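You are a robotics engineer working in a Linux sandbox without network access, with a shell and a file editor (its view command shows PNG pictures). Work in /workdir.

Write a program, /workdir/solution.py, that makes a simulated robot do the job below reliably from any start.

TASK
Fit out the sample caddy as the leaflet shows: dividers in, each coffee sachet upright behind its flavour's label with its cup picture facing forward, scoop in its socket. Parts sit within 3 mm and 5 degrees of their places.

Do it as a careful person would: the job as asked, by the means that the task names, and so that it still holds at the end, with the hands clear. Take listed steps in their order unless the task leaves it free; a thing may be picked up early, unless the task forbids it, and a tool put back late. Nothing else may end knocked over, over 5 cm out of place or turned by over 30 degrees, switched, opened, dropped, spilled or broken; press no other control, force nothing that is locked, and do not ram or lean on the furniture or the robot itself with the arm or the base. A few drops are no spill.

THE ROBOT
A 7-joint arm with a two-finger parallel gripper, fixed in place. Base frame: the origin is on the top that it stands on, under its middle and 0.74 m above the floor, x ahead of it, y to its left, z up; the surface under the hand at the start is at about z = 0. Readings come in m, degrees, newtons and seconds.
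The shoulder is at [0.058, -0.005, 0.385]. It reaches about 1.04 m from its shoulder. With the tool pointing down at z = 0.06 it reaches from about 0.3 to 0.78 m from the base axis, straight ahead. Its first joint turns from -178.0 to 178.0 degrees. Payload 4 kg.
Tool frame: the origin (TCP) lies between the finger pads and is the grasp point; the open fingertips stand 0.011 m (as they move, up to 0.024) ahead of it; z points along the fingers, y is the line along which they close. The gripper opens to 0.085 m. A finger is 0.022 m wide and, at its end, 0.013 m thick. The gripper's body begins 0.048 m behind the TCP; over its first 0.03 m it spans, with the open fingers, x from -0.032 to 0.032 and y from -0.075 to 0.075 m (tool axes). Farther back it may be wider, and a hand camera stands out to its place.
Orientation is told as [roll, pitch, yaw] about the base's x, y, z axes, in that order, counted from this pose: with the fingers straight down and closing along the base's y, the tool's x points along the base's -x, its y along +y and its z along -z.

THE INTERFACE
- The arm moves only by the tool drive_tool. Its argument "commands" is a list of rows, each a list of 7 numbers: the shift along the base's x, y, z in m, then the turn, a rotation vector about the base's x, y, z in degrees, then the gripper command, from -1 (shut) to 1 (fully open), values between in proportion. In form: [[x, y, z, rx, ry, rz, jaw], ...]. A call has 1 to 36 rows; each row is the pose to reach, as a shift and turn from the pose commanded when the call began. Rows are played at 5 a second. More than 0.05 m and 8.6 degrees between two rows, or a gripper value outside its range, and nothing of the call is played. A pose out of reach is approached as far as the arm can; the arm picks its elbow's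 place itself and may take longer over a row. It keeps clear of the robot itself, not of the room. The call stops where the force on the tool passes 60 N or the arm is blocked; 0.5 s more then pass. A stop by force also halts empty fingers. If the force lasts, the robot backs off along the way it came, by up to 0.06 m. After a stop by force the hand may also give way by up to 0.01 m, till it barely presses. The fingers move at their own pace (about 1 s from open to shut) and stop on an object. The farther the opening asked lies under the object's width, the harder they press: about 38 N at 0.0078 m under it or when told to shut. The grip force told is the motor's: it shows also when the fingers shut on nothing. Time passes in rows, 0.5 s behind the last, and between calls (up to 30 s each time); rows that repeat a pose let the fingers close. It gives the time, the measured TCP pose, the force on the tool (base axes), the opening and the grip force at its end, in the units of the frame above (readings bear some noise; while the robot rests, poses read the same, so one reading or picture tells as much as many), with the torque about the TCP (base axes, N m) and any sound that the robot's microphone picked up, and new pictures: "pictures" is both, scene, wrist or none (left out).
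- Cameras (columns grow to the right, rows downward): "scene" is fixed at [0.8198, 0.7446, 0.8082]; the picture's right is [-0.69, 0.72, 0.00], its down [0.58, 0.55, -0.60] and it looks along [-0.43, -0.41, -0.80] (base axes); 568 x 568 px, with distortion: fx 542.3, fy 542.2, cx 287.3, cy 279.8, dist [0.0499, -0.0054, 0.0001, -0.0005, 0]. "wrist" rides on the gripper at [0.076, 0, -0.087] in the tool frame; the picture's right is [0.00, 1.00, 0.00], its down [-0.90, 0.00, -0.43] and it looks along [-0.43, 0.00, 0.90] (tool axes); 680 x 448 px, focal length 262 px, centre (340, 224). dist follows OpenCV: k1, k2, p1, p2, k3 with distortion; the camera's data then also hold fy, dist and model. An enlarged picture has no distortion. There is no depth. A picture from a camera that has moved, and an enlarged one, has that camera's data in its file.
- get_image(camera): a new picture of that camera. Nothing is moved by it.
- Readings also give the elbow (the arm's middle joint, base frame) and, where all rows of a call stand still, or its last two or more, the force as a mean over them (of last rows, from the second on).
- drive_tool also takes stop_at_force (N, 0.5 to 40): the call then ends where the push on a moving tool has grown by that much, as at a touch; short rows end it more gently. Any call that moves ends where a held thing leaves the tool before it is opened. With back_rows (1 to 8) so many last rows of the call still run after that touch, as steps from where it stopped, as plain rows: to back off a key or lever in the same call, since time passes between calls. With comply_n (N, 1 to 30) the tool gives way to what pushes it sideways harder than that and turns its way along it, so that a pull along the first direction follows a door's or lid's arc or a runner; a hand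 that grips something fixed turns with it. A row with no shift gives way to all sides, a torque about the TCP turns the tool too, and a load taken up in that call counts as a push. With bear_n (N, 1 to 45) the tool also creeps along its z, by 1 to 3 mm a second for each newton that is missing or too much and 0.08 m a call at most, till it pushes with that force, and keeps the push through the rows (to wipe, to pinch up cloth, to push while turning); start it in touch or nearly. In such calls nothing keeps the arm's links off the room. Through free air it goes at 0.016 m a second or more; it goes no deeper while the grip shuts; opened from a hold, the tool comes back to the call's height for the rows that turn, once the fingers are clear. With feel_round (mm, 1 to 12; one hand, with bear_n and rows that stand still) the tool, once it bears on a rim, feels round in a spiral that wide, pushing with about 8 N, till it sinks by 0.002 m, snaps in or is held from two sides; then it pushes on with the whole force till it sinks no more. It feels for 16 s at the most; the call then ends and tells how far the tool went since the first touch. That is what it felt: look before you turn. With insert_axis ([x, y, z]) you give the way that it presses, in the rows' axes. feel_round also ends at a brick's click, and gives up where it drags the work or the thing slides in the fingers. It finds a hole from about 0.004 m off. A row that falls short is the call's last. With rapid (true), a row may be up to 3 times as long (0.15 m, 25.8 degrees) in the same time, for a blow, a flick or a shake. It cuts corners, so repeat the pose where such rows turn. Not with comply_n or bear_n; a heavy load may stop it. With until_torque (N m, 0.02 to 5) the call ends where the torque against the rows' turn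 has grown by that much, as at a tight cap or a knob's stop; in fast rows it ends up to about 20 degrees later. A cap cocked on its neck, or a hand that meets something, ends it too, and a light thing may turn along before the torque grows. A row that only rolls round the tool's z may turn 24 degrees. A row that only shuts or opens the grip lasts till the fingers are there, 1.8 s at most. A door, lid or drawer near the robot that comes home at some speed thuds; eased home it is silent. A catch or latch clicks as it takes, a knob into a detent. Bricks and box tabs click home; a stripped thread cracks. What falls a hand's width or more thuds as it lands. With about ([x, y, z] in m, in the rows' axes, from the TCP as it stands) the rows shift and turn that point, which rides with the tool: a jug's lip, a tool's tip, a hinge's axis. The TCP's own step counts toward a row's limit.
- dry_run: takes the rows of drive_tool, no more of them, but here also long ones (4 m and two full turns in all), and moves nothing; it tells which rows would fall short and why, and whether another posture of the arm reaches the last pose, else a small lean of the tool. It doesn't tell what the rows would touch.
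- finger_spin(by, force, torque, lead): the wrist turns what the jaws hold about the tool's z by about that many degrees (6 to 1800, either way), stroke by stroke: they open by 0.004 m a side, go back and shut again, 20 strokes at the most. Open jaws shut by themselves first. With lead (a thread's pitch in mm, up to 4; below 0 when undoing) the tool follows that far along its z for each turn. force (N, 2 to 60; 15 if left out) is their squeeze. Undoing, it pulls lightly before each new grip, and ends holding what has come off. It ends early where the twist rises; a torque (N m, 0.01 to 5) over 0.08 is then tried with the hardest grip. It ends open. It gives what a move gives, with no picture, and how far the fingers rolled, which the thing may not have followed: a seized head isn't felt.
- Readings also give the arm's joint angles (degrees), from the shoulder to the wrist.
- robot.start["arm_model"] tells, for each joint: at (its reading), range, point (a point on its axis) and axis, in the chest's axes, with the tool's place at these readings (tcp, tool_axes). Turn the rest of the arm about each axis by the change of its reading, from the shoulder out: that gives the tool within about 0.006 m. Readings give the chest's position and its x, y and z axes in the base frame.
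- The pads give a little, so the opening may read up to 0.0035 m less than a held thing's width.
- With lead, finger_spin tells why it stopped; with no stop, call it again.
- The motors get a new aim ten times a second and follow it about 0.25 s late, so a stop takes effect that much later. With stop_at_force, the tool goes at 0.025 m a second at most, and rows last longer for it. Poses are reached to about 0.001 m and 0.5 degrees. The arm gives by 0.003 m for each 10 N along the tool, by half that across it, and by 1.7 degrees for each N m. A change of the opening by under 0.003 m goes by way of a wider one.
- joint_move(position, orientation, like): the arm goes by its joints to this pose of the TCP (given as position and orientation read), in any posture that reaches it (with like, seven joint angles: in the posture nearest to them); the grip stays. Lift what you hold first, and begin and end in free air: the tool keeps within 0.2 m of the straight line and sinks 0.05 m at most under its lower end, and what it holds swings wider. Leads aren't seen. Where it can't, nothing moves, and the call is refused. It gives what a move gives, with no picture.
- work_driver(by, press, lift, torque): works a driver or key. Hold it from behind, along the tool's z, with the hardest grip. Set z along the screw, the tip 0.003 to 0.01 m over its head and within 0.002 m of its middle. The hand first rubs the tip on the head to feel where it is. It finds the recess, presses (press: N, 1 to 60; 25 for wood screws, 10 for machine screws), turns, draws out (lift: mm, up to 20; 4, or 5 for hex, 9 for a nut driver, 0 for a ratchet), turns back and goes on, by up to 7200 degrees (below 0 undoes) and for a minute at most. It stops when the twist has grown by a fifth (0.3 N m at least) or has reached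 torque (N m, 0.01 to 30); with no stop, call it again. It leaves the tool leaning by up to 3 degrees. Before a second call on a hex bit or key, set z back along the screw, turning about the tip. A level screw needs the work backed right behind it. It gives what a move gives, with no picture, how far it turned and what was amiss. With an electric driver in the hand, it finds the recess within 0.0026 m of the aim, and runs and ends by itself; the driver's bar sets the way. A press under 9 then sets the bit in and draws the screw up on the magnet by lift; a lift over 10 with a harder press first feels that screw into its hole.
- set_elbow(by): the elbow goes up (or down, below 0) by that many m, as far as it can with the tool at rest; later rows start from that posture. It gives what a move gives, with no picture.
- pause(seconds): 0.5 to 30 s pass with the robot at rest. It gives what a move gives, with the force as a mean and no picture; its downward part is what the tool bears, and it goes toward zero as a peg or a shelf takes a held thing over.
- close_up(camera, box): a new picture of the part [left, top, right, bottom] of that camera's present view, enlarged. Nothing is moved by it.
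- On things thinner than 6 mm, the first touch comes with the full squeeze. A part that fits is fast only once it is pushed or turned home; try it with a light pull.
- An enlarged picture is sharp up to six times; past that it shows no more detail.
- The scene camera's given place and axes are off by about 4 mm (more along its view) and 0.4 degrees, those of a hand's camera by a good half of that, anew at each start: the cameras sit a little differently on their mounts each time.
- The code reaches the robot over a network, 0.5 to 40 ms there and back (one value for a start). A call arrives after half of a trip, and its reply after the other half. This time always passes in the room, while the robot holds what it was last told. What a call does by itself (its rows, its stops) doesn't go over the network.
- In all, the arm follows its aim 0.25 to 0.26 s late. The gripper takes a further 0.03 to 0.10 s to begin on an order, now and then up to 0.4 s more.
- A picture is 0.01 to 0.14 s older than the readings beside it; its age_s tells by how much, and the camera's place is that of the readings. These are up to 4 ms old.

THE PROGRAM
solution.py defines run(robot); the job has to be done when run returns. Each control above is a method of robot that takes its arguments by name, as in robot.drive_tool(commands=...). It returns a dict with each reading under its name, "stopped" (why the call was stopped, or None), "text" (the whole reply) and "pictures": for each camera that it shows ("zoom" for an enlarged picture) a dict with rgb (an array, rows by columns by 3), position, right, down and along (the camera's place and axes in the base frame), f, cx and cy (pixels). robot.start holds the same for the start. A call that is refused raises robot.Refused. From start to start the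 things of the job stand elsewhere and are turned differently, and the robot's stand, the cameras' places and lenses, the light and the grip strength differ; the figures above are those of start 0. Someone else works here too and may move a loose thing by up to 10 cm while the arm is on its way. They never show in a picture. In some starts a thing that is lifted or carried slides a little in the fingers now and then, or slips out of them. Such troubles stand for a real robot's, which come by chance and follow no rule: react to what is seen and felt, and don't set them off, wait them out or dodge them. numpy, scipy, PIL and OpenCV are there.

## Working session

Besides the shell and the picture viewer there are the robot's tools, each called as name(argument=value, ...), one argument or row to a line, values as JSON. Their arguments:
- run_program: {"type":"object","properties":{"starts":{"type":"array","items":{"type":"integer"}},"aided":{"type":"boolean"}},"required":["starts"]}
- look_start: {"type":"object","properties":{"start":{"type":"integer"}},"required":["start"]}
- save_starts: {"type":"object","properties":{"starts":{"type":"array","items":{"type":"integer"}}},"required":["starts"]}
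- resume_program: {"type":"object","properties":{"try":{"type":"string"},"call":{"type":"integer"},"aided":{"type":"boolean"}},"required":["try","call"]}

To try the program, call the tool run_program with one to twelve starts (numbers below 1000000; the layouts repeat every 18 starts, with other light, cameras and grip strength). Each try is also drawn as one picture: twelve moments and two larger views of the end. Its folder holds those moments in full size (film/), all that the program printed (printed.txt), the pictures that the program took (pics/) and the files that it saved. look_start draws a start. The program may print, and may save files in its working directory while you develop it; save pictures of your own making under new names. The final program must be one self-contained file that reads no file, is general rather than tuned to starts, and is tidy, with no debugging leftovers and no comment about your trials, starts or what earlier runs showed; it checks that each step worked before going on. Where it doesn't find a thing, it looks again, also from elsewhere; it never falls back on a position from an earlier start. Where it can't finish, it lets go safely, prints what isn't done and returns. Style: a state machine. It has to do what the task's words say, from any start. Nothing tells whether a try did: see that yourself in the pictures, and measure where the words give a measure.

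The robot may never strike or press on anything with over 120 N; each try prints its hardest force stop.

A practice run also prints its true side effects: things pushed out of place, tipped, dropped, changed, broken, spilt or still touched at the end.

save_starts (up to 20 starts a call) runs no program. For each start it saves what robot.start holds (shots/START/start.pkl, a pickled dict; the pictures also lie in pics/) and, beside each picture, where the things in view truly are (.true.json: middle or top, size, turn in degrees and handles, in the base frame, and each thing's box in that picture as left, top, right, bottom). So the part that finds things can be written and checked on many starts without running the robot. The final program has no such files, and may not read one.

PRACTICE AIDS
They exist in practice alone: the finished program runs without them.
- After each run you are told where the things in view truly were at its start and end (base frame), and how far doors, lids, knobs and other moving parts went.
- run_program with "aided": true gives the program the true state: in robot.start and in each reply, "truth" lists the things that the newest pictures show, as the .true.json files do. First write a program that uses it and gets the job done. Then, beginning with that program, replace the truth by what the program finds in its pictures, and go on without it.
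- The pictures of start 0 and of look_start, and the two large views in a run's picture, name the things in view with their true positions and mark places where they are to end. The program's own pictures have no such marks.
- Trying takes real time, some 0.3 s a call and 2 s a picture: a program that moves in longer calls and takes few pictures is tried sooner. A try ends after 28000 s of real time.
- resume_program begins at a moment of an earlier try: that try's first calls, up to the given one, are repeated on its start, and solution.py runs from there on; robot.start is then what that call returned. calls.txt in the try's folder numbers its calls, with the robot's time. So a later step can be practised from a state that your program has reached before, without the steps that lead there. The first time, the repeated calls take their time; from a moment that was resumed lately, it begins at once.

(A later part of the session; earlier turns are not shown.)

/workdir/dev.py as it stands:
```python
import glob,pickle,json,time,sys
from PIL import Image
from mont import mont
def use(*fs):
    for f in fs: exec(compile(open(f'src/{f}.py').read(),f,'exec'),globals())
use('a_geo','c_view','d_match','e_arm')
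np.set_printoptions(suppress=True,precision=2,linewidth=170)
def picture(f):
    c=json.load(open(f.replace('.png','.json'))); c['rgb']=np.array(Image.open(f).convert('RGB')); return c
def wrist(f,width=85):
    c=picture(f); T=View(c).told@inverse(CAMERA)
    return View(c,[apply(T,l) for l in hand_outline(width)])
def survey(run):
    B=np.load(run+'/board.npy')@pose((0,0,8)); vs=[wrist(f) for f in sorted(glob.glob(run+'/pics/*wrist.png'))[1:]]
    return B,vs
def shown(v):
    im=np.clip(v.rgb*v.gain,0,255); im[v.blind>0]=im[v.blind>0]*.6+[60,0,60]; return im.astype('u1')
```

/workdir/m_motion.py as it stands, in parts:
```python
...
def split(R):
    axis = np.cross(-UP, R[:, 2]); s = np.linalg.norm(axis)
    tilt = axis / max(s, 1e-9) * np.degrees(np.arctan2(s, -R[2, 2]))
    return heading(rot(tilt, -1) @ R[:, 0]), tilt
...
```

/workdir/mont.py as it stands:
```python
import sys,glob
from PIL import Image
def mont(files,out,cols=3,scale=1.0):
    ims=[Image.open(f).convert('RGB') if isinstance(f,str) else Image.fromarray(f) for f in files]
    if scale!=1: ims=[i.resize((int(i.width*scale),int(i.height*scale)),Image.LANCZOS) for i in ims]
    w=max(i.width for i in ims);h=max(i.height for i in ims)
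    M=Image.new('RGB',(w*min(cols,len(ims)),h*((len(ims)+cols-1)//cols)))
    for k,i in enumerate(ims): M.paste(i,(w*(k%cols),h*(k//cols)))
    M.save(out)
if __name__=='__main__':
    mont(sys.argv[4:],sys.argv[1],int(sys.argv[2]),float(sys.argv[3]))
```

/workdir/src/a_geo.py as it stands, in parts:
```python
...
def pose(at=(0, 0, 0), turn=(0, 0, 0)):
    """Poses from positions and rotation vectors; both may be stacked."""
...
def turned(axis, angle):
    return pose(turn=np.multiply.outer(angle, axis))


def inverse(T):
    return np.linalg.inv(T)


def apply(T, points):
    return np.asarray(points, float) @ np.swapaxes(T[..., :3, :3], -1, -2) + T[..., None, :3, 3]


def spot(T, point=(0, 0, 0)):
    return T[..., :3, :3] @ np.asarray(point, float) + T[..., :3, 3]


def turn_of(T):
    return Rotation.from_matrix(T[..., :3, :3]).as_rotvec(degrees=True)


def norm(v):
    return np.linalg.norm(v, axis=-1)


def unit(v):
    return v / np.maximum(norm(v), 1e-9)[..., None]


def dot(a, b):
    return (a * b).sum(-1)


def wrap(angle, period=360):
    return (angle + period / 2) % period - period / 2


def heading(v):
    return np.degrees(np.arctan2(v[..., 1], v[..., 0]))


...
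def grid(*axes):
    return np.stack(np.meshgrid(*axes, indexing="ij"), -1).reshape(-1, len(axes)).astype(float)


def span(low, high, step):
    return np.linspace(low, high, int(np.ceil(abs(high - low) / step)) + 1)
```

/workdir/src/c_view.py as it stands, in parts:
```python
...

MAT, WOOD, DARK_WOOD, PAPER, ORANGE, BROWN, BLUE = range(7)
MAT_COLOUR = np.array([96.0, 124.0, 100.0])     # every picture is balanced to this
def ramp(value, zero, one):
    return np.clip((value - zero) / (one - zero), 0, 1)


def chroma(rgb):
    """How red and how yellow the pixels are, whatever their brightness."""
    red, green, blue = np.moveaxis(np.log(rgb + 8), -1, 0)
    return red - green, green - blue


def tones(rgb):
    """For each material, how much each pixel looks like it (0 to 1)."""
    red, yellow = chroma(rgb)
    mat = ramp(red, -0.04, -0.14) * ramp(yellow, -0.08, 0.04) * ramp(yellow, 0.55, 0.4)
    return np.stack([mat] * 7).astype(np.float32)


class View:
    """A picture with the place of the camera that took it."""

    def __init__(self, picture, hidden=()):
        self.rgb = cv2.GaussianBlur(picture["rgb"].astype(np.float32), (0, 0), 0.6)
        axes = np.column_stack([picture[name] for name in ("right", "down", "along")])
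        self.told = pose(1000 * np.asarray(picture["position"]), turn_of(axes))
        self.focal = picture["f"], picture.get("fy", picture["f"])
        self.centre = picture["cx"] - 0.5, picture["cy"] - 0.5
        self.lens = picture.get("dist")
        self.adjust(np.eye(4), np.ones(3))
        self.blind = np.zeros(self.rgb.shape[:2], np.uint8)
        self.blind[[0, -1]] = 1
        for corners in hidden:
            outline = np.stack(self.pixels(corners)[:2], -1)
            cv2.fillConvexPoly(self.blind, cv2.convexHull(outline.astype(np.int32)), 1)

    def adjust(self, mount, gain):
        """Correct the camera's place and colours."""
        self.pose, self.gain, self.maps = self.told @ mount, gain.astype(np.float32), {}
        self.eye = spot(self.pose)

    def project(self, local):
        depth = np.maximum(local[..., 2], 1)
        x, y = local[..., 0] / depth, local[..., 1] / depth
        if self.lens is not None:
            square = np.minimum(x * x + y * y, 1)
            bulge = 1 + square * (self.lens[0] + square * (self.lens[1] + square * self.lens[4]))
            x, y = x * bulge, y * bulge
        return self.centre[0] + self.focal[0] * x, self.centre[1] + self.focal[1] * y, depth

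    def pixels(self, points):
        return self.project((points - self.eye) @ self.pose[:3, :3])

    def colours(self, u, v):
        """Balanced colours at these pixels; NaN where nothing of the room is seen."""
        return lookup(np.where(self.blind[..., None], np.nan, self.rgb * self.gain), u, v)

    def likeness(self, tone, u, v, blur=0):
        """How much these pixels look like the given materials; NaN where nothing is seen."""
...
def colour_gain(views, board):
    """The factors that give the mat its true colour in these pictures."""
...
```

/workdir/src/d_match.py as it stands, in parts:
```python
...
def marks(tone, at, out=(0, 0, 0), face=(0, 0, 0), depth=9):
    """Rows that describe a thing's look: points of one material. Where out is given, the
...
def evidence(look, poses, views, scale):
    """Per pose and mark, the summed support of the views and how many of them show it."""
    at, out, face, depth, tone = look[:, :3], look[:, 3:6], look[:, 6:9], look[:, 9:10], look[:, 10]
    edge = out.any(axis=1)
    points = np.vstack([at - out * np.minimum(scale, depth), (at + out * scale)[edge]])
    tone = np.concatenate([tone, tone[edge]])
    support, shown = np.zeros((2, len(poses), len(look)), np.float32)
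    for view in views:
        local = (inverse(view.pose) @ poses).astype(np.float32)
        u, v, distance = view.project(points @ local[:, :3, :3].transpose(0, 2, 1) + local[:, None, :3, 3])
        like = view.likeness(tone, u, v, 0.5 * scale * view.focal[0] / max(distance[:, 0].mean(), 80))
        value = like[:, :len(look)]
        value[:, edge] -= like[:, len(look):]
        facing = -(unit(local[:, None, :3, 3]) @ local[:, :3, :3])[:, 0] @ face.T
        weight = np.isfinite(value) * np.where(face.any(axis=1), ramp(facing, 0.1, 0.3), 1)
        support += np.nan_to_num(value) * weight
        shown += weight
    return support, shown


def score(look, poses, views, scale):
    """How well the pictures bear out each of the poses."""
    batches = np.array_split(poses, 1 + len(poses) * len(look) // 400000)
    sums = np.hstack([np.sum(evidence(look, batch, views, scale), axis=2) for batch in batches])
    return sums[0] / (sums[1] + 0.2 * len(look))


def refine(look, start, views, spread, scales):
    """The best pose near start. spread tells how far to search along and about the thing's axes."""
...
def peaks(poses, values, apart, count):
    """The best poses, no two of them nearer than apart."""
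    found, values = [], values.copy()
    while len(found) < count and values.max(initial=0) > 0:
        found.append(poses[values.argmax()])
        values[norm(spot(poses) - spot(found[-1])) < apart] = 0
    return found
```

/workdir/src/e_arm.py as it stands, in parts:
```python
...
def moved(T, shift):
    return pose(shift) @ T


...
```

View /workdir/pics/m.png

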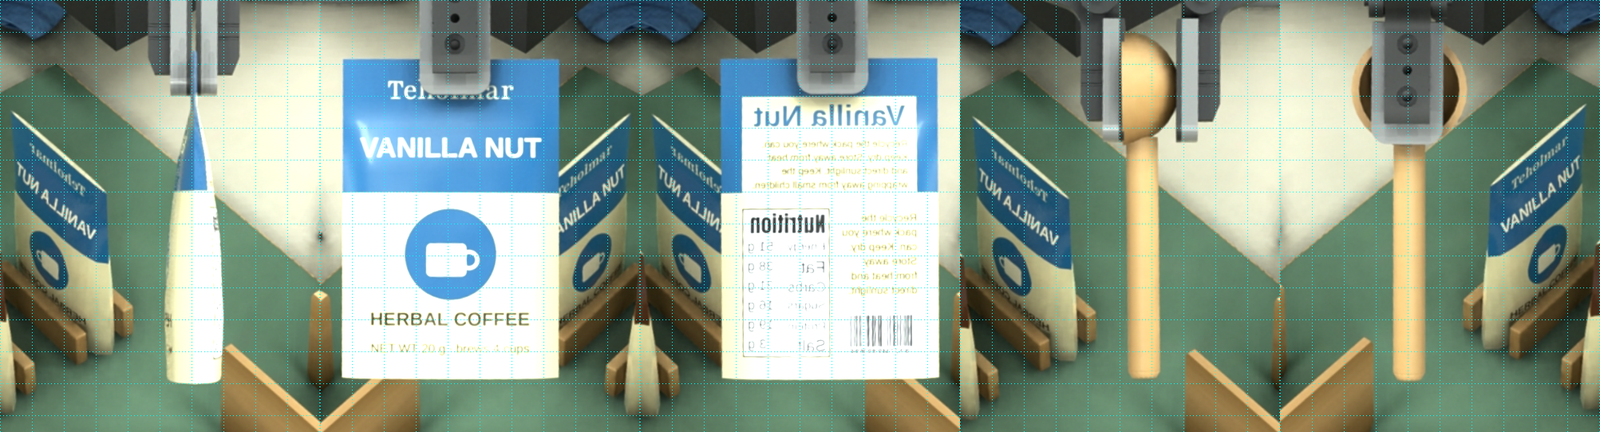

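```bash
cd /workdir && cat >> dev.py <<'E'
SACH=[(-205,110,4,0),(-205,55,5,0),(-205,0,6,0),(-205,-55,4,180),(-205,-110,5,0),(215,55,6,0),(215,0,5,180),(215,-55,4,0),(215,-110,6,0)]
E
cat > /tmp/f.py <<'E'
exec(open('/workdir/dev.py').read())
import matplotlib; matplotlib.use('Agg'); import matplotlib.pyplot as plt
E
python3 /tmp/f.py 2>&1 | tail -1
cat > /tmp/f.py <<'E'
exec(open('/workdir/dev.py').read())
half=lambda z:np.interp(z,[0,20,40,58,72,86,100],[8,8.8,7.8,5.8,3.2,.8,.8])
S={k:[] for k in ('mat','wood top','wood side','dark','paper',4,5,6,'scoop','table','floor')}
for r in sorted(glob.glob('runs/011*')):
    B,vs=survey(r); g=colour_gain(vs,B)
    for v in vs:
        v.adjust(np.eye(4),g)
        def take(k,P,pts,n=None,lo=.25,hi=.7):
            e=unit(spot(inverse(P),v.eye)-np.mean(pts,0))
            if e[2]<.75 or n is not None and not lo<e@n<hi: return
            c=v.colours(*v.pixels(apply(P,pts))[:2]); S[k]+=list(c[np.isfinite(c).all(1)])
        for x,y,f,t in SACH:
            P=B@pose((x,y,0))@turned(Z,t)
            take(f,P,np.array([[x,-half(z),z] for x in (-20,0,20) for z in (81,63)]),-Y)
            take('paper',P,np.array([[x,-half(z),z] for x in (-22,22) for z in (48,40)]),-Y,hi=.5)
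            take('paper',P,np.array([[x,half(z),z] for x in (-15,0,15) for z in (70,62)]),Y,hi=.6)
        for s in (1,-1):
            take('wood side',B@pose((0,90+25*s,0)),grid([-90,-60,0,60,90],[2*s],[30,42]),s*Y)
            for y in (70,-70): take('dark',B@pose((-305,y,0)),grid([2*s],[-20,0,20],[36,44]),s*X,.15,.5)
            take('wood top',B,grid([-90,-60,0,60,90],[-75+s*40.5],[51]))
        take('floor',B,grid([-60,0,60],[-75],[6]))
        take('mat',B,grid([-140,-60,0,60,140],[15,90,-145],[0]))
        take('table',B,grid([-390],[-50,0,50],[-8]))
        if r[-2:] not in ('t5','11'): take('scoop',B,grid([303,310,317],[-48],[97]))
im=np.full((700,1500,3),255,'u1')
cols={'mat':(0,160,0),'wood top':(230,190,0),'wood side':(150,130,0),'dark':(255,0,0),'paper':(150,150,150),4:(255,120,0),5:(60,0,0),6:(0,0,255),'scoop':(255,0,255),'table':(0,220,220),'floor':(130,0,200)}
for k,c in S.items():
    c=np.array(c); a,b=chroma(c); l=np.log(c.max(1)+8)
    print(k,len(c),np.median(c,0).round(),np.percentile(a,[10,50,90]),np.percentile(b,[10,50,90]),np.percentile(c[:,0],[10,50,90]).round())
    for x,y,z in list(zip(a,b,c[:,0]))[::max(1,len(c)//400)]:
        cv2.circle(im,(int(400+x*380),int(480-y*380)),1,cols[k],-1); cv2.circle(im,(int(1100+x*380),int(690-z*2.2)),1,cols[k],-1)
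for t in np.arange(-1,1.1,.2):
    for x0 in (400,1100): cv2.putText(im,'%.1f'%t,(int(x0+t*380)-8,695),0,.35,(0,0,0))
    cv2.putText(im,'%.1f'%t,(0,int(480-t*380)),0,.35,(0,0,0))
for t in range(0,301,50): cv2.putText(im,str(t),(1470,int(690-t*2.2)),0,.35,(0,0,0))
Image.fromarray(im).save('pics/m.png')
E
python3 /tmp/f.py
```

```text
ModuleNotFoundError: No module named 'matplotlib'
mat 876 [101. 126.  98.] [-0.26 -0.24  0.22] [0.2  0.21 0.44] [ 81. 101. 166.]
wood top 442 [233. 195. 135.] [0.14 0.17 0.21] [0.31 0.35 0.41] [185. 233. 268.]
wood side 256 [147. 118.  73.] [0.19 0.21 0.24] [0.42 0.44 0.48] [122. 147. 181.]Traceback (most recent call last):
  File "/tmp/f.py", line 28, in <module>
    c=np.array(c); a,b=chroma(c); l=np.log(c.max(1)+8)
                       ~~~~~~^^^
  File "c_view", line 13, in chroma
    P=B@pose((x,y,0))@turned(Z,t)
    ^^^^^^^^
ValueError: not enough values to unpack (expected 3, got 0)
```

View /workdir/pics/m.png

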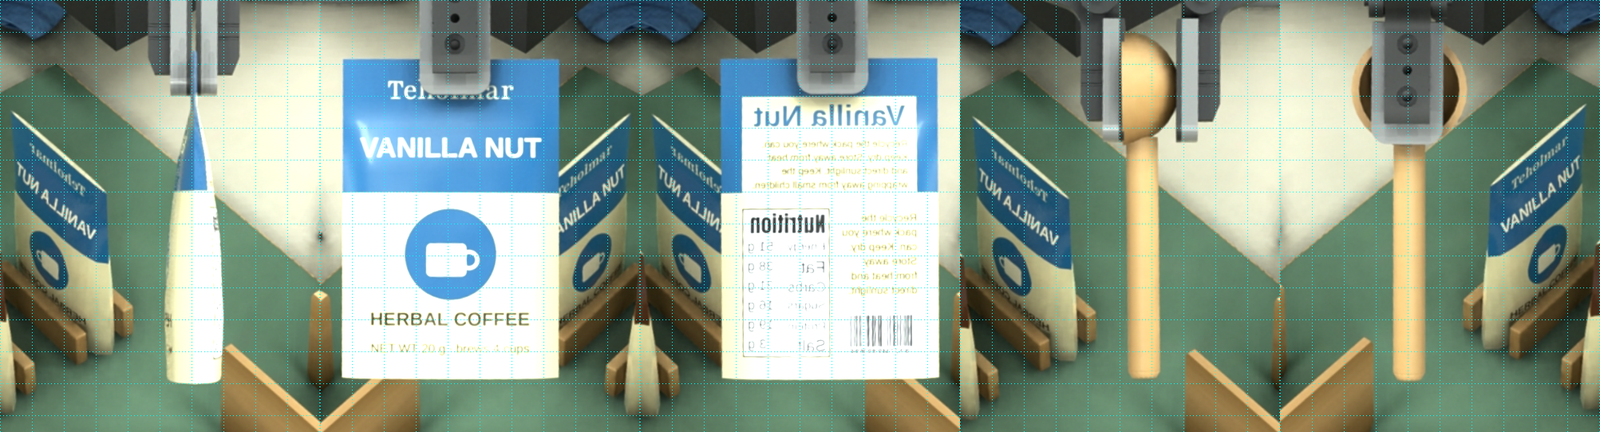

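```bash
cd /workdir && sed -i "s/s\*X,.15,.5)/s*X,.1,.8)/; s/e\[2\]<.75/e[2]<.6/; s/\[36,44\]/[36,42]/" /tmp/f.py && python3 /tmp/f.py
```

```text
mat 876 [101. 126.  98.] [-0.26 -0.24  0.22] [0.2  0.21 0.44] [ 81. 101. 166.]
wood top 593 [232. 196. 135.] [0.14 0.17 0.22] [0.31 0.35 0.41] [187. 232. 267.]
wood side 305 [147. 117.  72.] [0.19 0.21 0.24] [0.42 0.44 0.49] [120. 147. 182.]
dark 263 [85. 70. 49.] [0.12 0.21 0.35] [0.25 0.33 0.48] [ 64.  85. 110.]
paper 663 [180. 172. 130.] [0.01 0.04 0.07] [0.23 0.26 0.32] [121. 180. 227.]
4 172 [191. 115.  31.] [0.4  0.5  0.55] [0.72 1.14 1.45] [156. 191. 239.]
5 205 [87. 62. 44.] [0.09 0.27 0.41] [0.19 0.3  0.39] [ 66.  87. 132.]
6 239 [ 58.  97. 122.] [-0.73 -0.46 -0.2 ] [-0.32 -0.24 -0.06] [ 36.  58. 100.]
scoop 36 [212. 177. 121.] [0.16 0.18 0.2 ] [0.33 0.36 0.39] [179. 212. 252.]
table 61 [285. 278. 246.] [0.   0.02 0.03] [0.09 0.11 0.12] [256. 285. 317.]
floor 200 [192. 155. 107.] [0.17 0.21 0.23] [0.31 0.35 0.38] [158. 192. 219.]
```

View /workdir/pics/m.png

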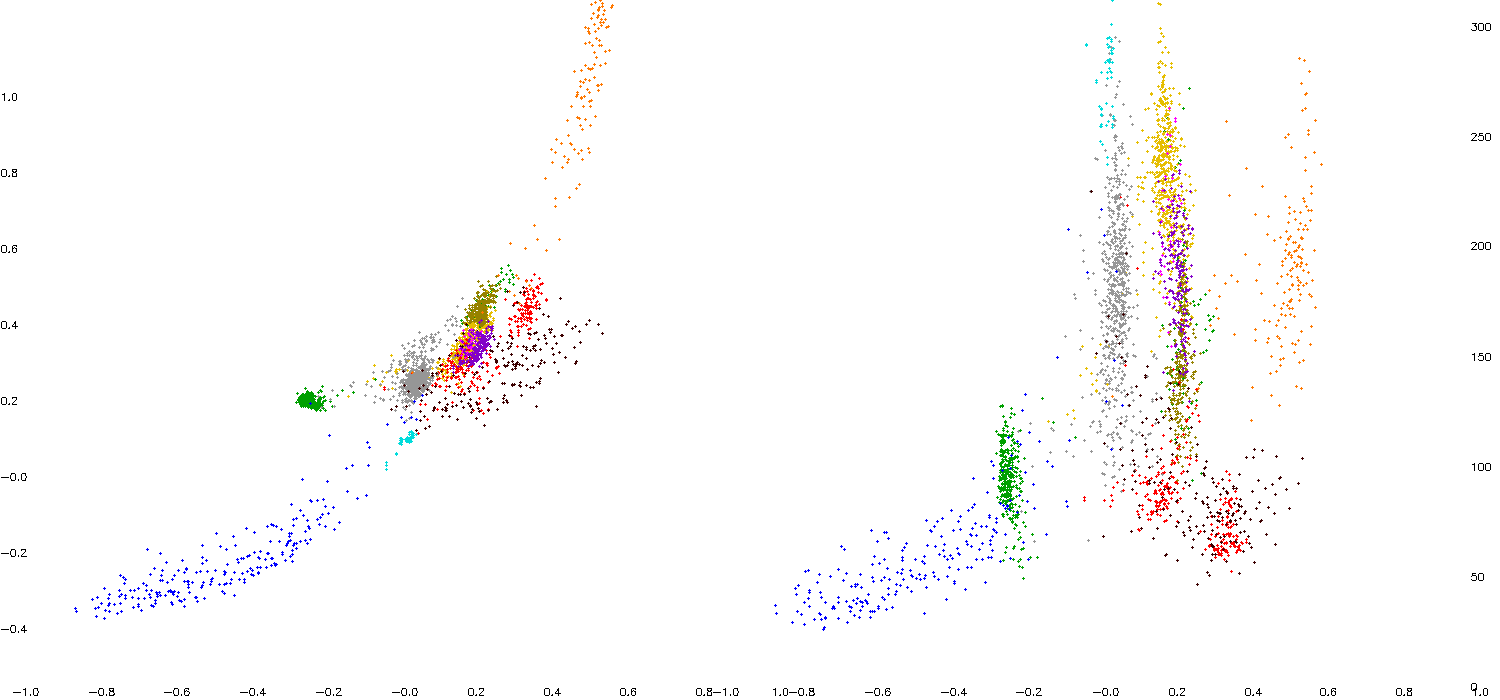

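```bash
cd /workdir && python3 - <<'E'
s=open('src/c_view.py').read()
s=s.replace("MAT, WOOD, DARK_WOOD, PAPER, ORANGE, BROWN, BLUE = range(7)","MAT, WOOD, PAPER, ORANGE, BROWN, BLUE = range(6)")
a=s.index("    mat = ramp(red"); b=s.index("class View")
s=s[:a]+'''    light = rgb[..., 0]
    return np.stack([
        ramp(red, -0.04, -0.14) * ramp(yellow, -0.04, 0.08) * ramp(yellow, 0.55, 0.4),
        ramp(red, 0.03, 0.13) * ramp(red, 0.38, 0.28) * ramp(yellow, 0.16, 0.26) * ramp(light, 65, 105),
        ramp(red, -0.12, -0.04) * ramp(red, 0.15, 0.08) * ramp(yellow, 0.52, 0.38) * ramp(light, 90, 140),
        ramp(red, 0.22, 0.34) * ramp(yellow, 0.52, 0.78),
        np.maximum(ramp(red, 0.02, 0.15) * ramp(light, 130, 95), ramp(red, 0.22, 0.29)) * ramp(yellow, 0.7, 0.55),
        ramp(red, -0.05, -0.2) * ramp(yellow, 0.1, -0.08)]).astype(np.float32)


'''+s[b:]
open('src/c_view.py','w').write(s)
E
cat > src/f_shapes.py <<'E'
# ---------------------------------------------------------------------------- the things

def rim_look(tone, x, y, z, step):
    """The edges of a level rectangle with these ranges of x and y."""
    return np.vstack([look for k, side in enumerate((-1, 1)) for look in (
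        marks(tone, grid(span(x[0] + 4, x[1] - 4, step), [y[k]], [z]), side * Y),
        marks(tone, grid([x[k]], span(y[0] + 4, y[1] - 4, step / 2), [z]), side * X))])


def divider_look(tone, length, slots, slot_heights):
    half = length / 2
    along = span(-half + 5, half - 5, length / 12)
    look = [marks(tone, grid(along[::2], [0], [20, 44]))]
    for side in (-1, 1):
        look += [marks(tone, grid(along, [2 * side], [56]), unit(side * Y + Z), depth=3),
                 marks(tone, grid(along[::2], [2 * side], [0]), unit(side * Y - Z), depth=3),
                 marks(tone, grid([half * side], [0], span(20, 55, 5)), side * X),
                 marks(tone, grid(np.array(slots) - 2.5 * side, [0], slot_heights), side * X)]
    return np.vstack(look)


def sachet_look(tone):
    def on_face(side, xs, heights):
        points = grid(xs, [side], heights)
        points[:, 1] *= np.interp(points[:, 2], (20, 58, 86), (8.8, 5.8, 0.8))
        points[:, 1] *= np.sqrt(1 - (points[:, 0] / 35) ** 2)
        return points

    along = span(-30, 30, 7.5)
    look = [marks(tone, on_face(-1, along[1:-1], [63, 81]), face=-Y),
            marks(PAPER, on_face(1, along[2:-2], [62, 69, 76]), face=Y)]
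    for side in (-1, 1):
        look += [marks(tone, on_face(side, along[::2], [94]), face=side * Y),
                 marks(PAPER, on_face(side, [-22, 22], [35, 50]), face=side * Y),
                 marks(tone, grid(along, [0], [100]), unit(Z - side * Y), side * Y),
                 marks(tone, grid([34 * side], [0], span(62, 97, 5)), side * X, depth=3.5),
                 marks(PAPER, grid([34 * side], [0], [20, 35, 50]), side * X),
                 marks(PAPER, grid(along, [0], [100]), side * Y, depth=0),
                 marks(PAPER, grid([34 * side], [-0.3, 0, 0.3], [100]), side * X)]
    return np.vstack(look)


def scoop_look():
    def circle(count):
        return turned(Y, np.arange(count) * 360 / count)[:, :3, 0]

    dome = np.vstack([circle(count) * np.cos(up) + Y * np.sin(up)
                      for count, up in ((20, 0), (16, 0.4), (12, 0.8), (8, 1.2), (1, np.pi / 2))])
    around = np.tile(circle(8)[:, [0, 2, 1]], (5, 1))
    handle = 5 * around + np.outer(np.repeat(span(4, 68, 16), 8), Z)
    return np.vstack([marks(WOOD, BOWL + 18 * dome, dome), marks(WOOD, BOWL + 17 * circle(20), -Y),
                      marks(WOOD, handle, around, depth=5), marks(WOOD, grid([-2, 0, 2], [0], [0]), -Z),
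                      marks(WOOD, grid([0], [0], span(10, 100, 10)))])


@dataclass(eq=False)
class Kind:
    """A sort of part: its size, its look and the poses in which it rests on the mat."""
    name: str
    size: tuple
    tone: int
    look: np.ndarray
    lying: tuple            # tilt and lift of the part on its back and on its front
    reversible: bool = False
    solid: list = None      # boxes that enclose it, as (low corner, high corner)

    def __post_init__(self):
        length, thickness, self.height = self.size
        self.solid = self.solid or [((-length / 2, -thickness / 2, 0), (length / 2, thickness / 2, self.height))]
        self.middle = np.array([0, 0, self.height / 2])

    def rests(self, upright):
        if upright:
            return [np.eye(4)]
        return [pose(lift * Z, tilt * X) for tilt, lift in self.lying[self.reversible:]]


BOWL = np.array([0.0, -6.0, 91.0])      # the middle of the scoop's rim
FLAT = ((-90, 2), (90, 2))
LONG = Kind("long divider", (229, 4, 56), WOOD, divider_look(WOOD, 229, (-38, 38), (35, 43, 51)), FLAT, True)
SHORT = Kind("short divider", (73, 4, 56), BROWN, divider_look(BROWN, 73, (-13, 13), (5, 13, 21)), FLAT, True)
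SACHETS = [Kind(f"{flavour} sachet", (68, 18, 100), tone, sachet_look(tone), ((-92, 9.5), (92, 9.5)),
                solid=[((-34, -9, 0), (34, 9, 58)), ((-34, -5, 58), (34, 5, 78)), ((-34, -2, 78), (34, 2, 100))])
           for flavour, tone in (("medium roast", ORANGE), ("chocolate", BROWN), ("vanilla nut", BLUE))]
SCOOP = Kind("scoop", (36, 18, 109), WOOD, scoop_look(), ((-85.6, 5), (89.2, 5)),
             solid=[((-5, -5, 0), (5, 5, 75)), ((-18, -6, 73), (18, 12, 109))])

BOARD_HALF = np.array([357.5, 157.5])
BOARD_TOP = 8
BOARD_LOOK = np.vstack([rim_look(MAT, BOARD_HALF[0] * np.array([-1, 1]), BOARD_HALF[1] * np.array([-1, 1]), 0, 50),
                        marks(MAT, grid(span(-300, 300, 150), [-100, 0, 100], [0]))])

# The caddy's origin is on the mat, under the middle of its box; the labels face -y.
FLOOR, RIM, SOCKET_TOP = 6, 51, 42
CADDY_RIM = rim_look(WOOD, (-121, 121), (-44, 44), RIM, 5)
CADDY_LOOK = np.vstack([CADDY_RIM[::3], rim_look(WOOD, (121, 153), (-16, 16), SOCKET_TOP, 8),
                        marks(WOOD, grid([-90, -30, 30, 90, 126, 148], [-11, 11], [SOCKET_TOP]))])
CADDY_SOLID = [((-121, -44, 0), (121, 44, RIM)), ((121, -16, 0), (153, 16, SOCKET_TOP))]
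COLUMNS, ROWS = (-76, 0, 76), (26, 0, -26)
SOCKET = (137, 0, FLOOR)


E
cat > src/g_find.py <<'E'
# ---------------------------------------------------------------------------- finding things

def upright(T):
    return T[2, 2] > 0.94


def search(look, anchor, rest, places, views, turns, count):
    """Likely poses of a thing that rests on the mat, with its anchor mark over one of the places."""
    lift = spot(rest, anchor[0, :3]) * [-1, -1, 0]
    likely = score(anchor, pose(places + lift) @ rest, views, 4)
    best = np.argsort(-likely)[:12000 // len(turns) + 300]
    poses = (pose(places[best[likely[best] > 0.3]])[:, None] @ turned(Z, turns) @ moved(rest, lift)).reshape(-1, 4, 4)
    if not len(poses):
        return []
    return peaks(poses @ pose(anchor[0, :3]), score(look[::2], poses, views, 5), 16, count) @ pose(-anchor[0, :3])


def board_places(board, step, margin):
    half = BOARD_HALF + margin
    return apply(board, grid(span(-half[0], half[0], step), span(-half[1], half[1], step), [0]))


def find_board(views):
    """The pose of the green mat, or None."""
    places = grid(span(-300, 1000, 20), span(-1000, 1000, 20), [BOARD_TOP])
    green = score(marks(MAT, grid([-60, 0, 60], [-60, 0, 60], [0])), pose(places), views, 30) > 0.15
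    if not green.any():
        return None
    poses = (pose(places[green])[:, None] @ turned(Z, np.arange(0, 180, 6))).reshape(-1, 4, 4)
    found = np.array([refine(BOARD_LOOK, T, views, (12, 12, 0, 0, 0, 3), (16, 8, 4))
                      for T in peaks(poses, score(BOARD_LOOK, poses, views, 24), 40, 3)])
    values = score(BOARD_LOOK, found, views, 6)
    return found[values.argmax()] if values.max() > 0.25 else None


def find_caddy(board, views):
    """The caddy's pose to a few mm, or None."""
    anchor = marks(WOOD, (0, 0, 30))
    found = search(CADDY_LOOK, anchor, np.eye(4), board_places(board, 6, 0), views, np.arange(0, 360, 4), 3)
    found = [refine(CADDY_LOOK, T @ turned(Z, turn), views, (5, 5, 0, 0, 0, 3), (5, 3))
             for T in found for turn in (0, 180)]
    values = score(CADDY_LOOK, np.array(found).reshape(-1, 4, 4), views, 3) if found else np.zeros(1)
    return found[values.argmax()] if values.max() > 0.25 else None


def rim_edges(caddy, view, reach):
    """Where the caddy's rim meets the mat in a view: its points, their pixels, their normals."""
    points, out = apply(caddy, CADDY_RIM[:, :3]), CADDY_RIM[:, 3:6] @ caddy[:3, :3].T
    pixel, ahead, outer = (np.stack(view.pixels(points + step)[:2], -1) for step in (0, np.cross(Z, out), out))
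    normal = unit(ahead - pixel)[:, ::-1] * [1, -1]
    normal *= np.sign(dot(normal, outer - pixel))[:, None]
    steps = span(-1, 1, 0.04) * (reach * np.median(norm(outer - pixel)) + 3)
    u, v = np.moveaxis(pixel[:, None] + steps[:, None] * normal[:, None], -1, 0)
    redness = np.nan_to_num(view.colours(u, v) @ [1, -0.8, 0])
    fall = -gaussian_filter1d(redness, 0.8 / (steps[1] - steps[0]), axis=1, order=1)
    sharp = np.maximum(fall - 0.6 * fall.max(axis=1, keepdims=True), 0) + 1e-9
    pixel = pixel + normal * (sharp @ steps / sharp.sum(axis=1))[:, None]
    inner, outer = (view.likeness(tone, *(pixel + side * normal).T) for tone, side in ((WOOD, -2), (MAT, 2.5)))
    clear = (inner > 0.5) & (outer > 0.5) & (dot(points - view.eye, out) > 0)
    return CADDY_RIM[clear, :3], pixel[clear], normal[clear]


def fit_rim(caddy, mount, views, free_mount):
    """Fit the caddy's pose to its rim in the pictures, and if asked the camera's place on the hand.
    Returns both and the number of rim points that agree."""
    doubt = np.array([3, 3, 0.7, 1, *[3] * 3, *[0.4] * 3] if free_mount else [1, 1, 0.2, 0.4])

    def poses(x):
        return caddy @ pose(x[:3], x[3] * Z), mount @ pose(x[4:7], x[7:]) if free_mount else mount

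    def misfit(x):
        placed, mounted = poses(x)
        errors = [0.5 * x / doubt]
        for view, (points, pixel, normal) in zip(views, edges):
            u, v, _ = view.project(apply(inverse(view.told @ mounted) @ placed, points))
            errors.append(dot(np.column_stack([u, v]) - pixel, normal))
        return np.concatenate(errors)

    x = np.zeros(len(doubt))
    for reach in (4, 2, 1):
        for view in views:
            view.place(poses(x)[1])
        edges = [rim_edges(poses(x)[0], view, reach) for view in views]
        x = least_squares(misfit, x, loss="cauchy", f_scale=0.3 * reach, max_nfev=20).x
    return *poses(x), np.count_nonzero(abs(misfit(x)[len(x):]) < 0.7)


def read_labels(caddy, views):
    """The kind of sachet that belongs to each column, or None if the labels aren't clear."""
    def support(kind, x):
        label = marks(kind.tone, grid(x + span(-24, 24, 6), [-44.3], [22, 30, 38]), face=-Y)
        return score(label, caddy[None], views, 1)[0]

    table = np.array([[support(kind, x) for kind in SACHETS] for x in COLUMNS])
    order = table.argmax(axis=1)
    return [SACHETS[k] for k in order] if len(set(order)) == 3 and table.max(axis=1).min() > 0.15 else None


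def find_parts(kind, places, views, standing, count):
    """Poses at which parts of this kind may be, each with its score."""
    anchor = marks(kind.tone, (0, 0, kind.height - (5 if standing else 15)))
    turns = np.arange(0, 180 if kind.reversible and standing else 360, min(700 // kind.size[0], 15))
    found = [settle(kind, T, views, 3) for rest in kind.rests(standing)
             for T in search(kind.look, anchor, rest, places, views, turns, count)]
    return [(T, score(kind.look, T[None], views, 2)[0]) for T in found]


def settle(kind, T, views, reach):
    """The pose near T that fits the pictures best."""
    turn = reach * 100 / max(kind.size[0], 50)
    return refine(kind.look, T, views, (2 * reach, reach, 0, 0, 0, turn), (4, 2, 1))


E
python3 - <<'E'
s=open('/workdir/src/c_view.py').read()
s=s.replace("        self.adjust(np.eye(4), np.ones(3))\n","        self.place(np.eye(4))\n        self.balance(np.ones(3))\n")
a=s.index("    def adjust"); b=s.index("    def project")
s=s[:a]+'''    def place(self, mount):
        """Correct the camera's pose by the error of its mount."""
        self.pose = self.told @ mount
        self.eye = spot(self.pose)

    def balance(self, gain):
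        self.gain, self.maps = gain.astype(np.float32), {}

'''+s[b:]
open('/workdir/src/c_view.py','w').write(s)
s=open('/workdir/src/d_match.py').read()
s=s.replace("    return found\n","    return np.reshape(found, (-1, 4, 4))\n")
open('/workdir/src/d_match.py','w').write(s)
E
sed -i "s/use('a_geo','c_view','d_match','e_arm')/use('a_geo','c_view','d_match','e_arm','f_shapes','g_find')/" dev.py
cat >> dev.py <<'E'
def rel(B,T): E=inverse(B)@T; return np.r_[spot(E),heading(E[:3,0])]
def prepared(r):
    B,vs=survey(r); g=colour_gain(vs,B)
    for v in vs: v.balance(g)
    C=find_caddy(B,vs[:6]); C,m,n=fit_rim(C,np.eye(4),vs,True)
    for v in vs: v.place(m)
    return B,vs,C,m,n
E
cat > /tmp/f.py <<'E'
exec(open('/workdir/dev.py').read())
for r in sorted(glob.glob('runs/011*')):
    t=time.time(); B,vs,C,m,n=prepared(r)
    print(r[9:],rel(B,C),spot(m),turn_of(m),n,[k.name[:3] for k in read_labels(C,vs) or []],score(CADDY_LOOK,np.array([C,C@turned(Z,180)]),vs[:6],3),round(time.time()-t,1))
E
python3 /tmp/f.py
```

```text
start0 [ -5.91 -74.37   0.15  -0.04] [ 0.21 -1.03 -1.1 ] [ 0.27 -0.23  0.13] 728 ['med', 'cho', 'van'] [0.55 0.41] 4.7
start1 [ -4.83 -74.6   -1.15   0.01] [-0.37  0.95 -0.49] [ 0.1  -0.15 -0.02] 698 ['med', 'cho', 'van'] [0.54 0.38] 4.1
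start11 [ -5.15 -74.31   0.59   0.06] [ 0.33  0.04 -1.22] [ 0.06 -0.07  0.11] 614 ['med', 'cho', 'van'] [0.5  0.39] 4.0
start14 [ -4.36 -74.38  -0.82   0.04] [-0.53  1.68 -2.3 ] [-0.05  0.29 -0.  ] 550 ['med', 'cho', 'van'] [0.52 0.41] 3.7
start2 [ -5.27 -75.47  -0.25   0.06] [-1.91 -0.5   2.11] [-0.02 -0.05  0.  ] 621 ['med', 'cho', 'van'] [0.55 0.42] 3.7
start3 [ -5.5  -74.75  -0.42   0.06] [ 1.26 -0.53  0.13] [ 0.03  0.06 -0.1 ] 647 ['med', 'cho', 'van'] [0.5  0.39] 4.1
start32 [ -4.14 -74.82  -1.42   0.01] [ 1.59 -1.08  3.36] [-0.06  0.07 -0.18] 620 ['med', 'cho', 'van'] [0.54 0.43] 3.2
start5 [ -5.31 -75.57  -1.79   0.03] [-1.3   1.14 -1.1 ] [-0.09  0.14  0.06] 607 ['med', 'cho', 'van'] [0.6  0.44] 3.9
```

```bash
cd /workdir && python3 - <<'E'
s=open('src/g_find.py').read()
s=s.replace("np.array([3, 3, 0.7, 1, *[3] * 3, *[0.4] * 3] if free_mount else [1, 1, 0.2, 0.4])","np.array([3, 3, 1, *[1] * 3, *[0.1] * 3] if free_mount else [1, 1, 0.4])")
s=s.replace("caddy @ pose(x[:3], x[3] * Z), mount @ pose(x[4:7], x[7:]) if free_mount else mount","caddy @ pose((*x[:2], 0), x[2] * Z), mount @ pose(x[3:6], x[6:]) if free_mount else mount")
open('src/g_find.py','w').write(s)
E
cat >> dev.py <<'E'
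def truths(B,r):
    t=[(LONG,pose((0,y,0))) for y in (65,115)]+[(SHORT,pose((-305,y,0),90*Z)) for y in (70,-70)]+[(SACHETS[f-4],pose((x,y,0),a*Z)) for x,y,f,a in SACH]
    if int(r.split('start')[1])%18 not in (5,11): t.append((SCOOP,pose((310,-50,0))))
    return [(k,B@T) for k,T in t]
def outside_caddy(C,P,m=0):
    L=apply(inverse(C),P); return (abs(L[:,0])>121+m)|(abs(L[:,1])>44+m)
E
cat > /tmp/f.py <<'E'
exec(open('/workdir/dev.py').read())
for r in sorted(glob.glob('runs/011*'))[int(sys.argv[1])::4]:
    B,vs,C,m,n=prepared(r); print(r[9:],rel(B,C),spot(m),turn_of(m))
    P=board_places(B,3,30); P=P[outside_caddy(C,P,5)]
    for k in (LONG,SHORT,*SACHETS,SCOOP):
        t=time.time(); f=find_parts(k,P,vs,True,8); o=[]
        for T,s in sorted(f,key=lambda a:-a[1]):
            tr=[rel(Q,T) for kk,Q in truths(B,r) if kk is k]; e=min(tr,key=lambda e:norm(e[:2])) if tr else [99]*4
            o.append('%.2f(%.1f %.1f %.0f)'%(s,e[0],e[1],wrap(e[3],180 if k.reversible else 360)) if norm(e[:2])<8 else '%.2f[%d %d]'%(s,*rel(B,T)[:2]))
        print('  ',k.name[:5],'%.0fs'%(time.time()-t),*o[:6])
E
export OMP_NUM_THREADS=1 OPENBLAS_NUM_THREADS=1; python3 /tmp/f.py 0 > /tmp/o0 & python3 /tmp/f.py 3 > /tmp/o1; wait; cat /tmp/o0 /tmp/o1
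```

```text
start0 [ -5.9  -74.36  -0.    -0.04] [ 0.19 -1.04 -0.92] [ 0.28 -0.22  0.13]
   long  4s 0.50(-0.7 0.9 -0) 0.50(-0.7 0.9 -0) 0.50(-0.7 0.9 -0) 0.48(-0.6 1.1 -0) 0.34[-78 116] 0.33[77 66]
   short 2s 0.33(0.2 -1.3 2) 0.31(1.6 -1.7 -3) 0.30(0.0 -1.7 7) 0.28(-0.5 -1.3 1) 0.26(-2.2 -4.0 1) 0.23(2.3 -1.1 -6)
   mediu 3s 0.46(0.7 -1.1 -1) 0.46(0.6 -1.1 -1) 0.46(0.7 -1.1 -1) 0.43(-0.8 0.8 -0) 0.43(-0.9 0.8 -0) 0.43(-0.8 0.8 -0)
   choco 3s 0.48(1.7 -0.0 0) 0.41(-0.4 0.3 -1) 0.39(-1.5 1.4 -0) 0.36[-87 180] 0.36[-87 180] 0.34[44 170]
   vanil 4s 0.55(-0.6 0.4 0) 0.54(-0.5 0.4 0) 0.44(-0.9 0.1 -0) 0.42(-1.1 0.0 -0) 0.42(-1.1 -0.0 -1) 0.34[-87 179]
   scoop 5s 0.26(-1.1 0.4 0) 0.22[-11 65] 0.22[-11 65] 0.22[-10 65] 0.21[-59 65] 0.21[-59 65]
start2 [ -5.29 -75.5    0.     0.06] [-1.9  -0.44  1.83] [-0.02 -0.06 -0.  ]
   long  4s 0.47(-0.6 -0.4 -0) 0.47(-0.6 -0.5 -0) 0.47(-0.6 -0.1 -0) 0.47(-0.6 -0.5 -0) 0.47(-0.6 -0.5 -0) 0.46(-0.6 -0.5 0)
   short 2s 0.27(-0.3 0.8 1) 0.27(-0.2 0.8 0) 0.26(-3.5 -3.9 -0) 0.23(2.1 0.4 2) 0.17[-301 -47] 0.17[-305 94]
   mediu 2s 0.43(0.3 0.8 -0) 0.41(-2.2 -0.3 -0) 0.41(-2.4 -0.5 -0) 0.40(-2.3 -0.4 0) 0.39(-1.1 -0.2 0) 0.39(-1.2 -0.2 0)
   choco 3s 0.51(1.6 1.5 -0) 0.50(1.6 1.5 0) 0.45(-1.3 -1.7 2) 0.45(-1.3 -1.7 2) 0.30[94 169] 0.29[138 195]
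   vanil 3s 0.55(-0.8 -1.2 0) 0.55(-1.2 -0.2 0) 0.54(-0.8 -1.3 -0) 0.42[358 212] 0.29[385 109] 0.29[394 161]
   scoop 5s 0.25(-0.7 -0.3 1) 0.25(-0.6 -0.3 2) 0.20[-11 64] 0.20[44 66] 0.20[-45 64] 0.20[9 65]
start14 [ -4.37 -74.41   0.     0.01] [-0.6   3.05 -2.79] [0.19 0.29 0.04]
   long  4s 0.52(0.6 0.7 -0) 0.51(0.6 0.6 0) 0.48(0.3 0.9 -0) 0.48(0.3 0.9 -0) 0.48(0.3 0.9 -0) 0.48(0.3 0.8 -0)
   short 2s 0.32(1.1 -0.8 1) 0.31(1.1 -0.8 1) 0.31(1.2 -0.8 1) 0.31(1.4 -0.6 0) 0.26(-1.8 -5.2 1) 0.25(-0.4 -4.3 4)
   mediu 3s 0.47(-0.5 0.9 -1) 0.47(-0.5 0.9 -1) 0.47(-0.5 0.8 -1) 0.44(-0.3 -0.9 -0) 0.43(0.3 1.0 0) 0.43(0.3 1.0 0)
   choco 4s 0.51(0.6 0.1 0) 0.51(0.6 0.1 0) 0.50(0.5 0.2 0) 0.43(0.0 -0.3 0) 0.32[57 172] 0.28[412 -134]
   vanil 4s 0.58(0.6 0.3 0) 0.54(0.2 0.4 -0) 0.41(0.2 0.6 0) 0.29[394 162] 0.29[387 116] 0.26[386 105]
   scoop 4s 0.28(0.4 0.7 0) 0.22(4.4 1.8 -168) 0.22[58 64] 0.22[60 64] 0.22[-60 65] 0.21[-10 65]
start5 [ -5.31 -75.57   0.     0.  ] [-1.31  2.02 -2.76] [-0.05  0.13  0.09]
   long  3s 0.48(-0.1 -0.4 -0) 0.46(-0.3 -0.4 -0) 0.46(-0.3 -0.4 -0) 0.46(-0.3 -0.4 -0) 0.32[-79 114] 0.32(-3.7 -0.1 -0)
   short 2s 0.34(-0.5 -2.1 1) 0.33(-0.2 -1.2 0) 0.33(-0.1 -1.2 -0) 0.31(-1.5 -1.6 1) 0.31(-1.8 -1.5 1) 0.31(-1.8 -1.5 0)
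   mediu 2s 0.45(-0.4 -0.4 -0) 0.45(-0.4 -0.4 -0) 0.45(-0.3 -0.4 -0) 0.43(0.6 -0.1 -1) 0.43(0.6 -0.1 -1) 0.42(0.5 -0.1 -1)
   choco 3s 0.48(-0.1 1.1 -1) 0.48(-0.3 1.1 -1) 0.48(-0.3 1.1 -1) 0.40(0.2 -0.6 -1) 0.40(0.0 -0.9 -0) 0.39(-0.7 -0.2 -0)
   vanil 3s 0.57(-0.1 -0.5 0) 0.57(-0.1 -0.5 0) 0.47(-0.6 -0.8 -0) 0.46(-0.6 -0.6 -0) 0.46(-0.6 -0.7 -0) 0.31[392 107]
   scoop 4s 0.22[-10 64] 0.22[-10 64] 0.22[-59 64] 0.21[9 64] 0.20[-73 64] 0.19[48 64]
```

```bash
cd /workdir && python3 - <<'E'
s=open('src/d_match.py').read()
s=s.replace("""        facing = -(unit(local[:, None, :3, 3]) @ local[:, :3, :3])[:, 0] @ face.T
        weight = np.isfinite(value) * np.where(face.any(axis=1), ramp(facing, 0.1, 0.3), 1)
""","""        eye = -((local[:, None, :3, 3] @ local[:, :3, :3])[:, 0] + at.mean(axis=0))
        weight = np.where(face.any(axis=1), ramp(unit(eye) @ face.T, 0.08, 0.25), 1)
        weight *= np.isfinite(value) * (unit(view.eye - spot(poses))[:, 2:] ** 4)
""")
s=s.replace("(sums[1] + 0.2 * len(look))","(sums[1] + 0.05 * len(look))")
open('src/d_match.py','w').write(s)
s=open('src/g_find.py').read()
a=s.index("def search("); b=s.index("def board_places")
s=s[:a]+'''def search(look, anchor, rest, places, views, turns):
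    """Poses of a thing that rests on the mat with its anchor mark over one of the places, and their scores."""
    rest = moved(rest, spot(rest, anchor[0, :3]) * [-1, -1, 0])
    likely = score(anchor, pose(places) @ rest, views, 4)
    best = np.argsort(-likely)[:12000 // len(turns) + 400]
    poses = (pose(places[best])[:, None] @ turned(Z, turns) @ rest).reshape(-1, 4, 4)
    return poses, score(look[::2], poses, views, 5)


'''+s[b:]
s=s.replace("""    found = search(CADDY_LOOK, anchor, np.eye(4), board_places(board, 6, 0), views, np.arange(0, 360, 4), 3)
""","""    found = search(CADDY_LOOK, anchor, np.eye(4), board_places(board, 6, 0), views, np.arange(0, 360, 4))
""").replace("for T in found for turn in (0, 180)]","for T in peaks(*found, 20, 3) for turn in (0, 180)]")
a=s.index("def find_parts("); b=s.index("def settle")
s=s[:a]+'''def distance_to(solid, T, points):
    """Signed distance from the points to the boxes of a thing at the pose T."""
    local = (points - spot(T)) @ T[:3, :3]
    outside = [np.maximum(low - local, local - high) for low, high in solid]
    return np.min([norm(np.maximum(d, 0)) + np.minimum(d.max(axis=-1), 0) for d in outside], axis=0)


def find_parts(kind, places, views, standing, taken, count):
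    """The likeliest poses of parts of this kind, away from the things in taken."""
    anchor = marks(kind.tone, (0, 0, kind.height - (5 if standing else 15)))
    turns = np.arange(0, 180 if kind.reversible and standing else 360, min(700 // kind.size[0], 15))
    for solid, T in taken:
        places = places[distance_to(solid, T, places + Z * spot(kind.rests(standing)[0], anchor[0, :3])[2]) > 6]
    poses, values = map(np.concatenate, zip(*(search(kind.look, anchor, rest, places, views, turns)
                                              for rest in kind.rests(standing))))
    found, anchors = [], spot(poses, anchor[0, :3])
    while len(found) < count and values.max() > 0.1:
        best = values.argmax()
        found.append(settle(kind, poses[best], views, 4))
        values[(distance_to(kind.solid, found[-1], anchors) < 12) | (norm(anchors - anchors[best]) < 12)] = 0
    return found


def stats(kind, T, views):
    inside = kind.look.copy()
    inside[:, :3] -= inside[:, 3:6] * np.minimum(inside[:, 9:10], 2.5)
    inside[:, 3:6] = 0
    through = inside.copy()
    through[:, 10] = MAT
    edges = kind.look[kind.look[:, 3:6].any(axis=1)]
    return [score(look, T[None], views, 2)[0] for look in (edges, inside, through)]


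'''+s[b:]
s=s.replace("(2 * reach, reach, 0, 0, 0, turn)","(kind.size[0] / 40 * reach, reach, 0, 0, 0, turn)").replace("reach * 100 / max(kind.size[0], 50)","reach * 100 / (kind.size[0] - 20)")
open('src/g_find.py','w').write(s)
E
cat > /tmp/f.py <<'E'
exec(open('/workdir/dev.py').read())
for r in sorted(glob.glob('runs/011*'))[int(sys.argv[1])::2]:
    B,vs,C,m,n=prepared(r); print(r[9:])
    P=board_places(B,3,0); taken=[(CADDY_SOLID,C)]
    for k,n in ((LONG,2),(SACHETS[0],3),(SACHETS[1],3),(SACHETS[2],3),(SHORT,2),(SCOOP,1)):
        t=time.time(); f=find_parts(k,P,vs,True,taken,n+1); o=[]
        for T in f:
            s='%d/%d/%d'%tuple(100*np.array(stats(k,T,vs)))
            tr=[rel(Q,T) for kk,Q in truths(B,r) if kk is k]; e=min(tr,key=lambda e:norm(e[:2])) if tr else [99]*4
            a=wrap(e[3],180 if k.reversible else 360)
            o.append(s+('' if norm(e[:2])<2 and abs(a)<3 else '(%.1f %.1f %.0f)'%(e[0],e[1],a) if norm(e[:2])<8 else 'X'))
            if norm(e[:2])<8: taken.append((k.solid,T))
        print('  ',k.name[:3],*o,end=';')
    print()
E
cat > par.sh <<'E'
export OMP_NUM_THREADS=1 OPENBLAS_NUM_THREADS=1; cd /workdir; python3 $1 0 > /tmp/o0 2>&1 & python3 $1 1 > /tmp/o1 2>&1; wait; cat /tmp/o0 /tmp/o1
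E
time bash par.sh /tmp/f.py
```

```text
start0
   lon 41/89/1 36/83/0 7/74/5X;   med 37/63/2 34/65/1 27/50/1 17/33/24X;   cho 35/67/7(1.7 -1.2 -0) 11/29/6X 19/62/4 7/29/18X;   van 46/77/6 32/68/10 32/64/14 9/32/25X;   sho 16/58/2 16/51/0 16/50/0;   sco 15/73/13X 20/87/0;
start11
   lon 38/86/1 38/78/1 8/75/6X;   med 32/63/2 28/58/0 30/59/1 32/63/2;   cho 38/72/4 28/65/3 1/54/0X 10/25/6X;   van 37/66/9 44/75/5 21/63/13 4/68/0X;   sho 12/53/0 18/38/11(-2.4 -4.6 0) 8/31/18X;   sco 14/71/8X 17/77/6X;
start2
   lon 38/84/2 37/79/1 7/68/7X;   med 33/63/1 29/57/1(-2.1 -0.6 0) 31/58/1 13/33/9X;   cho 39/69/5(1.7 1.5 0) 27/65/3(-1.5 -1.9 0) 8/26/10X 9/25/5X;   van 44/75/4 40/68/9 28/67/10 5/74/0X;   sho 19/63/0 15/38/16(0.9 -4.0 0) 11/37/19X;   sco 15/73/10X 20/88/0;
start32
   lon 40/83/2 37/76/1 7/68/7X;   med 34/63/2 28/58/4(1.9 -0.7 -0) 33/59/2 12/34/9X;   cho 38/67/6 28/64/4 2/52/2X 9/28/5X;   van 48/76/7 41/67/14 25/61/16 6/72/0X;   sho 15/38/15(-2.5 -5.4 1) 8/50/4(-2.1 -2.7 0) 9/31/18X;   sco 20/85/0 14/73/8X;
start1
   lon 36/88/1 34/80/0 5/74/6X;   med 39/64/1 33/68/1 18/35/21X 25/42/2;   cho 42/72/5 4/60/0X 24/62/8 0/63/0X;   van 44/76/7 38/70/13 32/67/9 5/55/0X;   sho 22/59/10(1.7 -4.1 -1) 22/43/12(-3.4 -5.2 1) 8/36/16X;   sco 24/57/5X 22/89/0;
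start14
   lon 39/83/1 40/90/2 6/69/8X;   med 36/64/3 36/64/0 35/64/2 15/33/9X;   cho 40/71/5 32/65/2 22/65/3 8/26/6X;   van 44/70/11 50/78/5 25/66/15 0/52/0X;   sho 23/65/0 11/43/10(2.1 -3.6 -4) 14/29/18X;   sco 16/86/3(1.8 -3.1 175) 19/79/7X;
start3
   lon 37/89/1 34/83/0 6/72/5X;   med 38/63/2 32/64/3 25/47/1(-2.0 0.8 -1) 10/27/9X;   cho 37/66/8 27/72/2 7/25/7X 22/60/5;   van 43/72/6 34/67/13 30/67/10 5/56/0X;   sho 15/54/10(1.4 -2.5 -4) 17/55/0 5/42/12X;   sco 22/91/0 15/73/12X;
start5
   lon 37/85/2 36/82/1 7/69/6X;   med 38/60/3 32/60/3 29/45/3 17/31/19X;   cho 38/65/6 26/67/2 9/28/6X 10/26/6X;   van 50/77/6 34/68/10 37/65/15 0/55/0X;   sho 18/60/5 16/59/4(-1.6 -1.2 0) 17/59/4;   sco 15/72/13X 14/69/11X;
real	1m1.841s
user	1m57.706s
sys	0m3.310s
```

```bash
cd /workdir && cat > /tmp/f.py <<'E'
exec(open('/workdir/dev.py').read())
ims=[]
for r,k in (('runs/011_start1',0),('runs/011_start32',1)):
    B,vs=survey(r); v=vs[k]; v.balance(colour_gain(vs,B))
    u,w,_=v.pixels(spot(B,(-260,0,40))); x0,y0=int(u-130),max(0,int(w-130)); rgb=(v.rgb*v.gain)[y0:y0+260,x0:x0+260]
    t=tones(rgb); red,yel=chroma(rgb)
    ims+=[rgb.clip(0,255).astype('u1'),(np.stack([t[BROWN],t[WOOD],t[PAPER]],-1)*255).astype('u1'),np.repeat((ramp(red-.5*yel,-.1,.2)*255).astype('u1')[...,None],3,2)]
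mont(ims,'pics/m.png',3,1.8)
E
python3 /tmp/f.py
```

```text
(no output)
```

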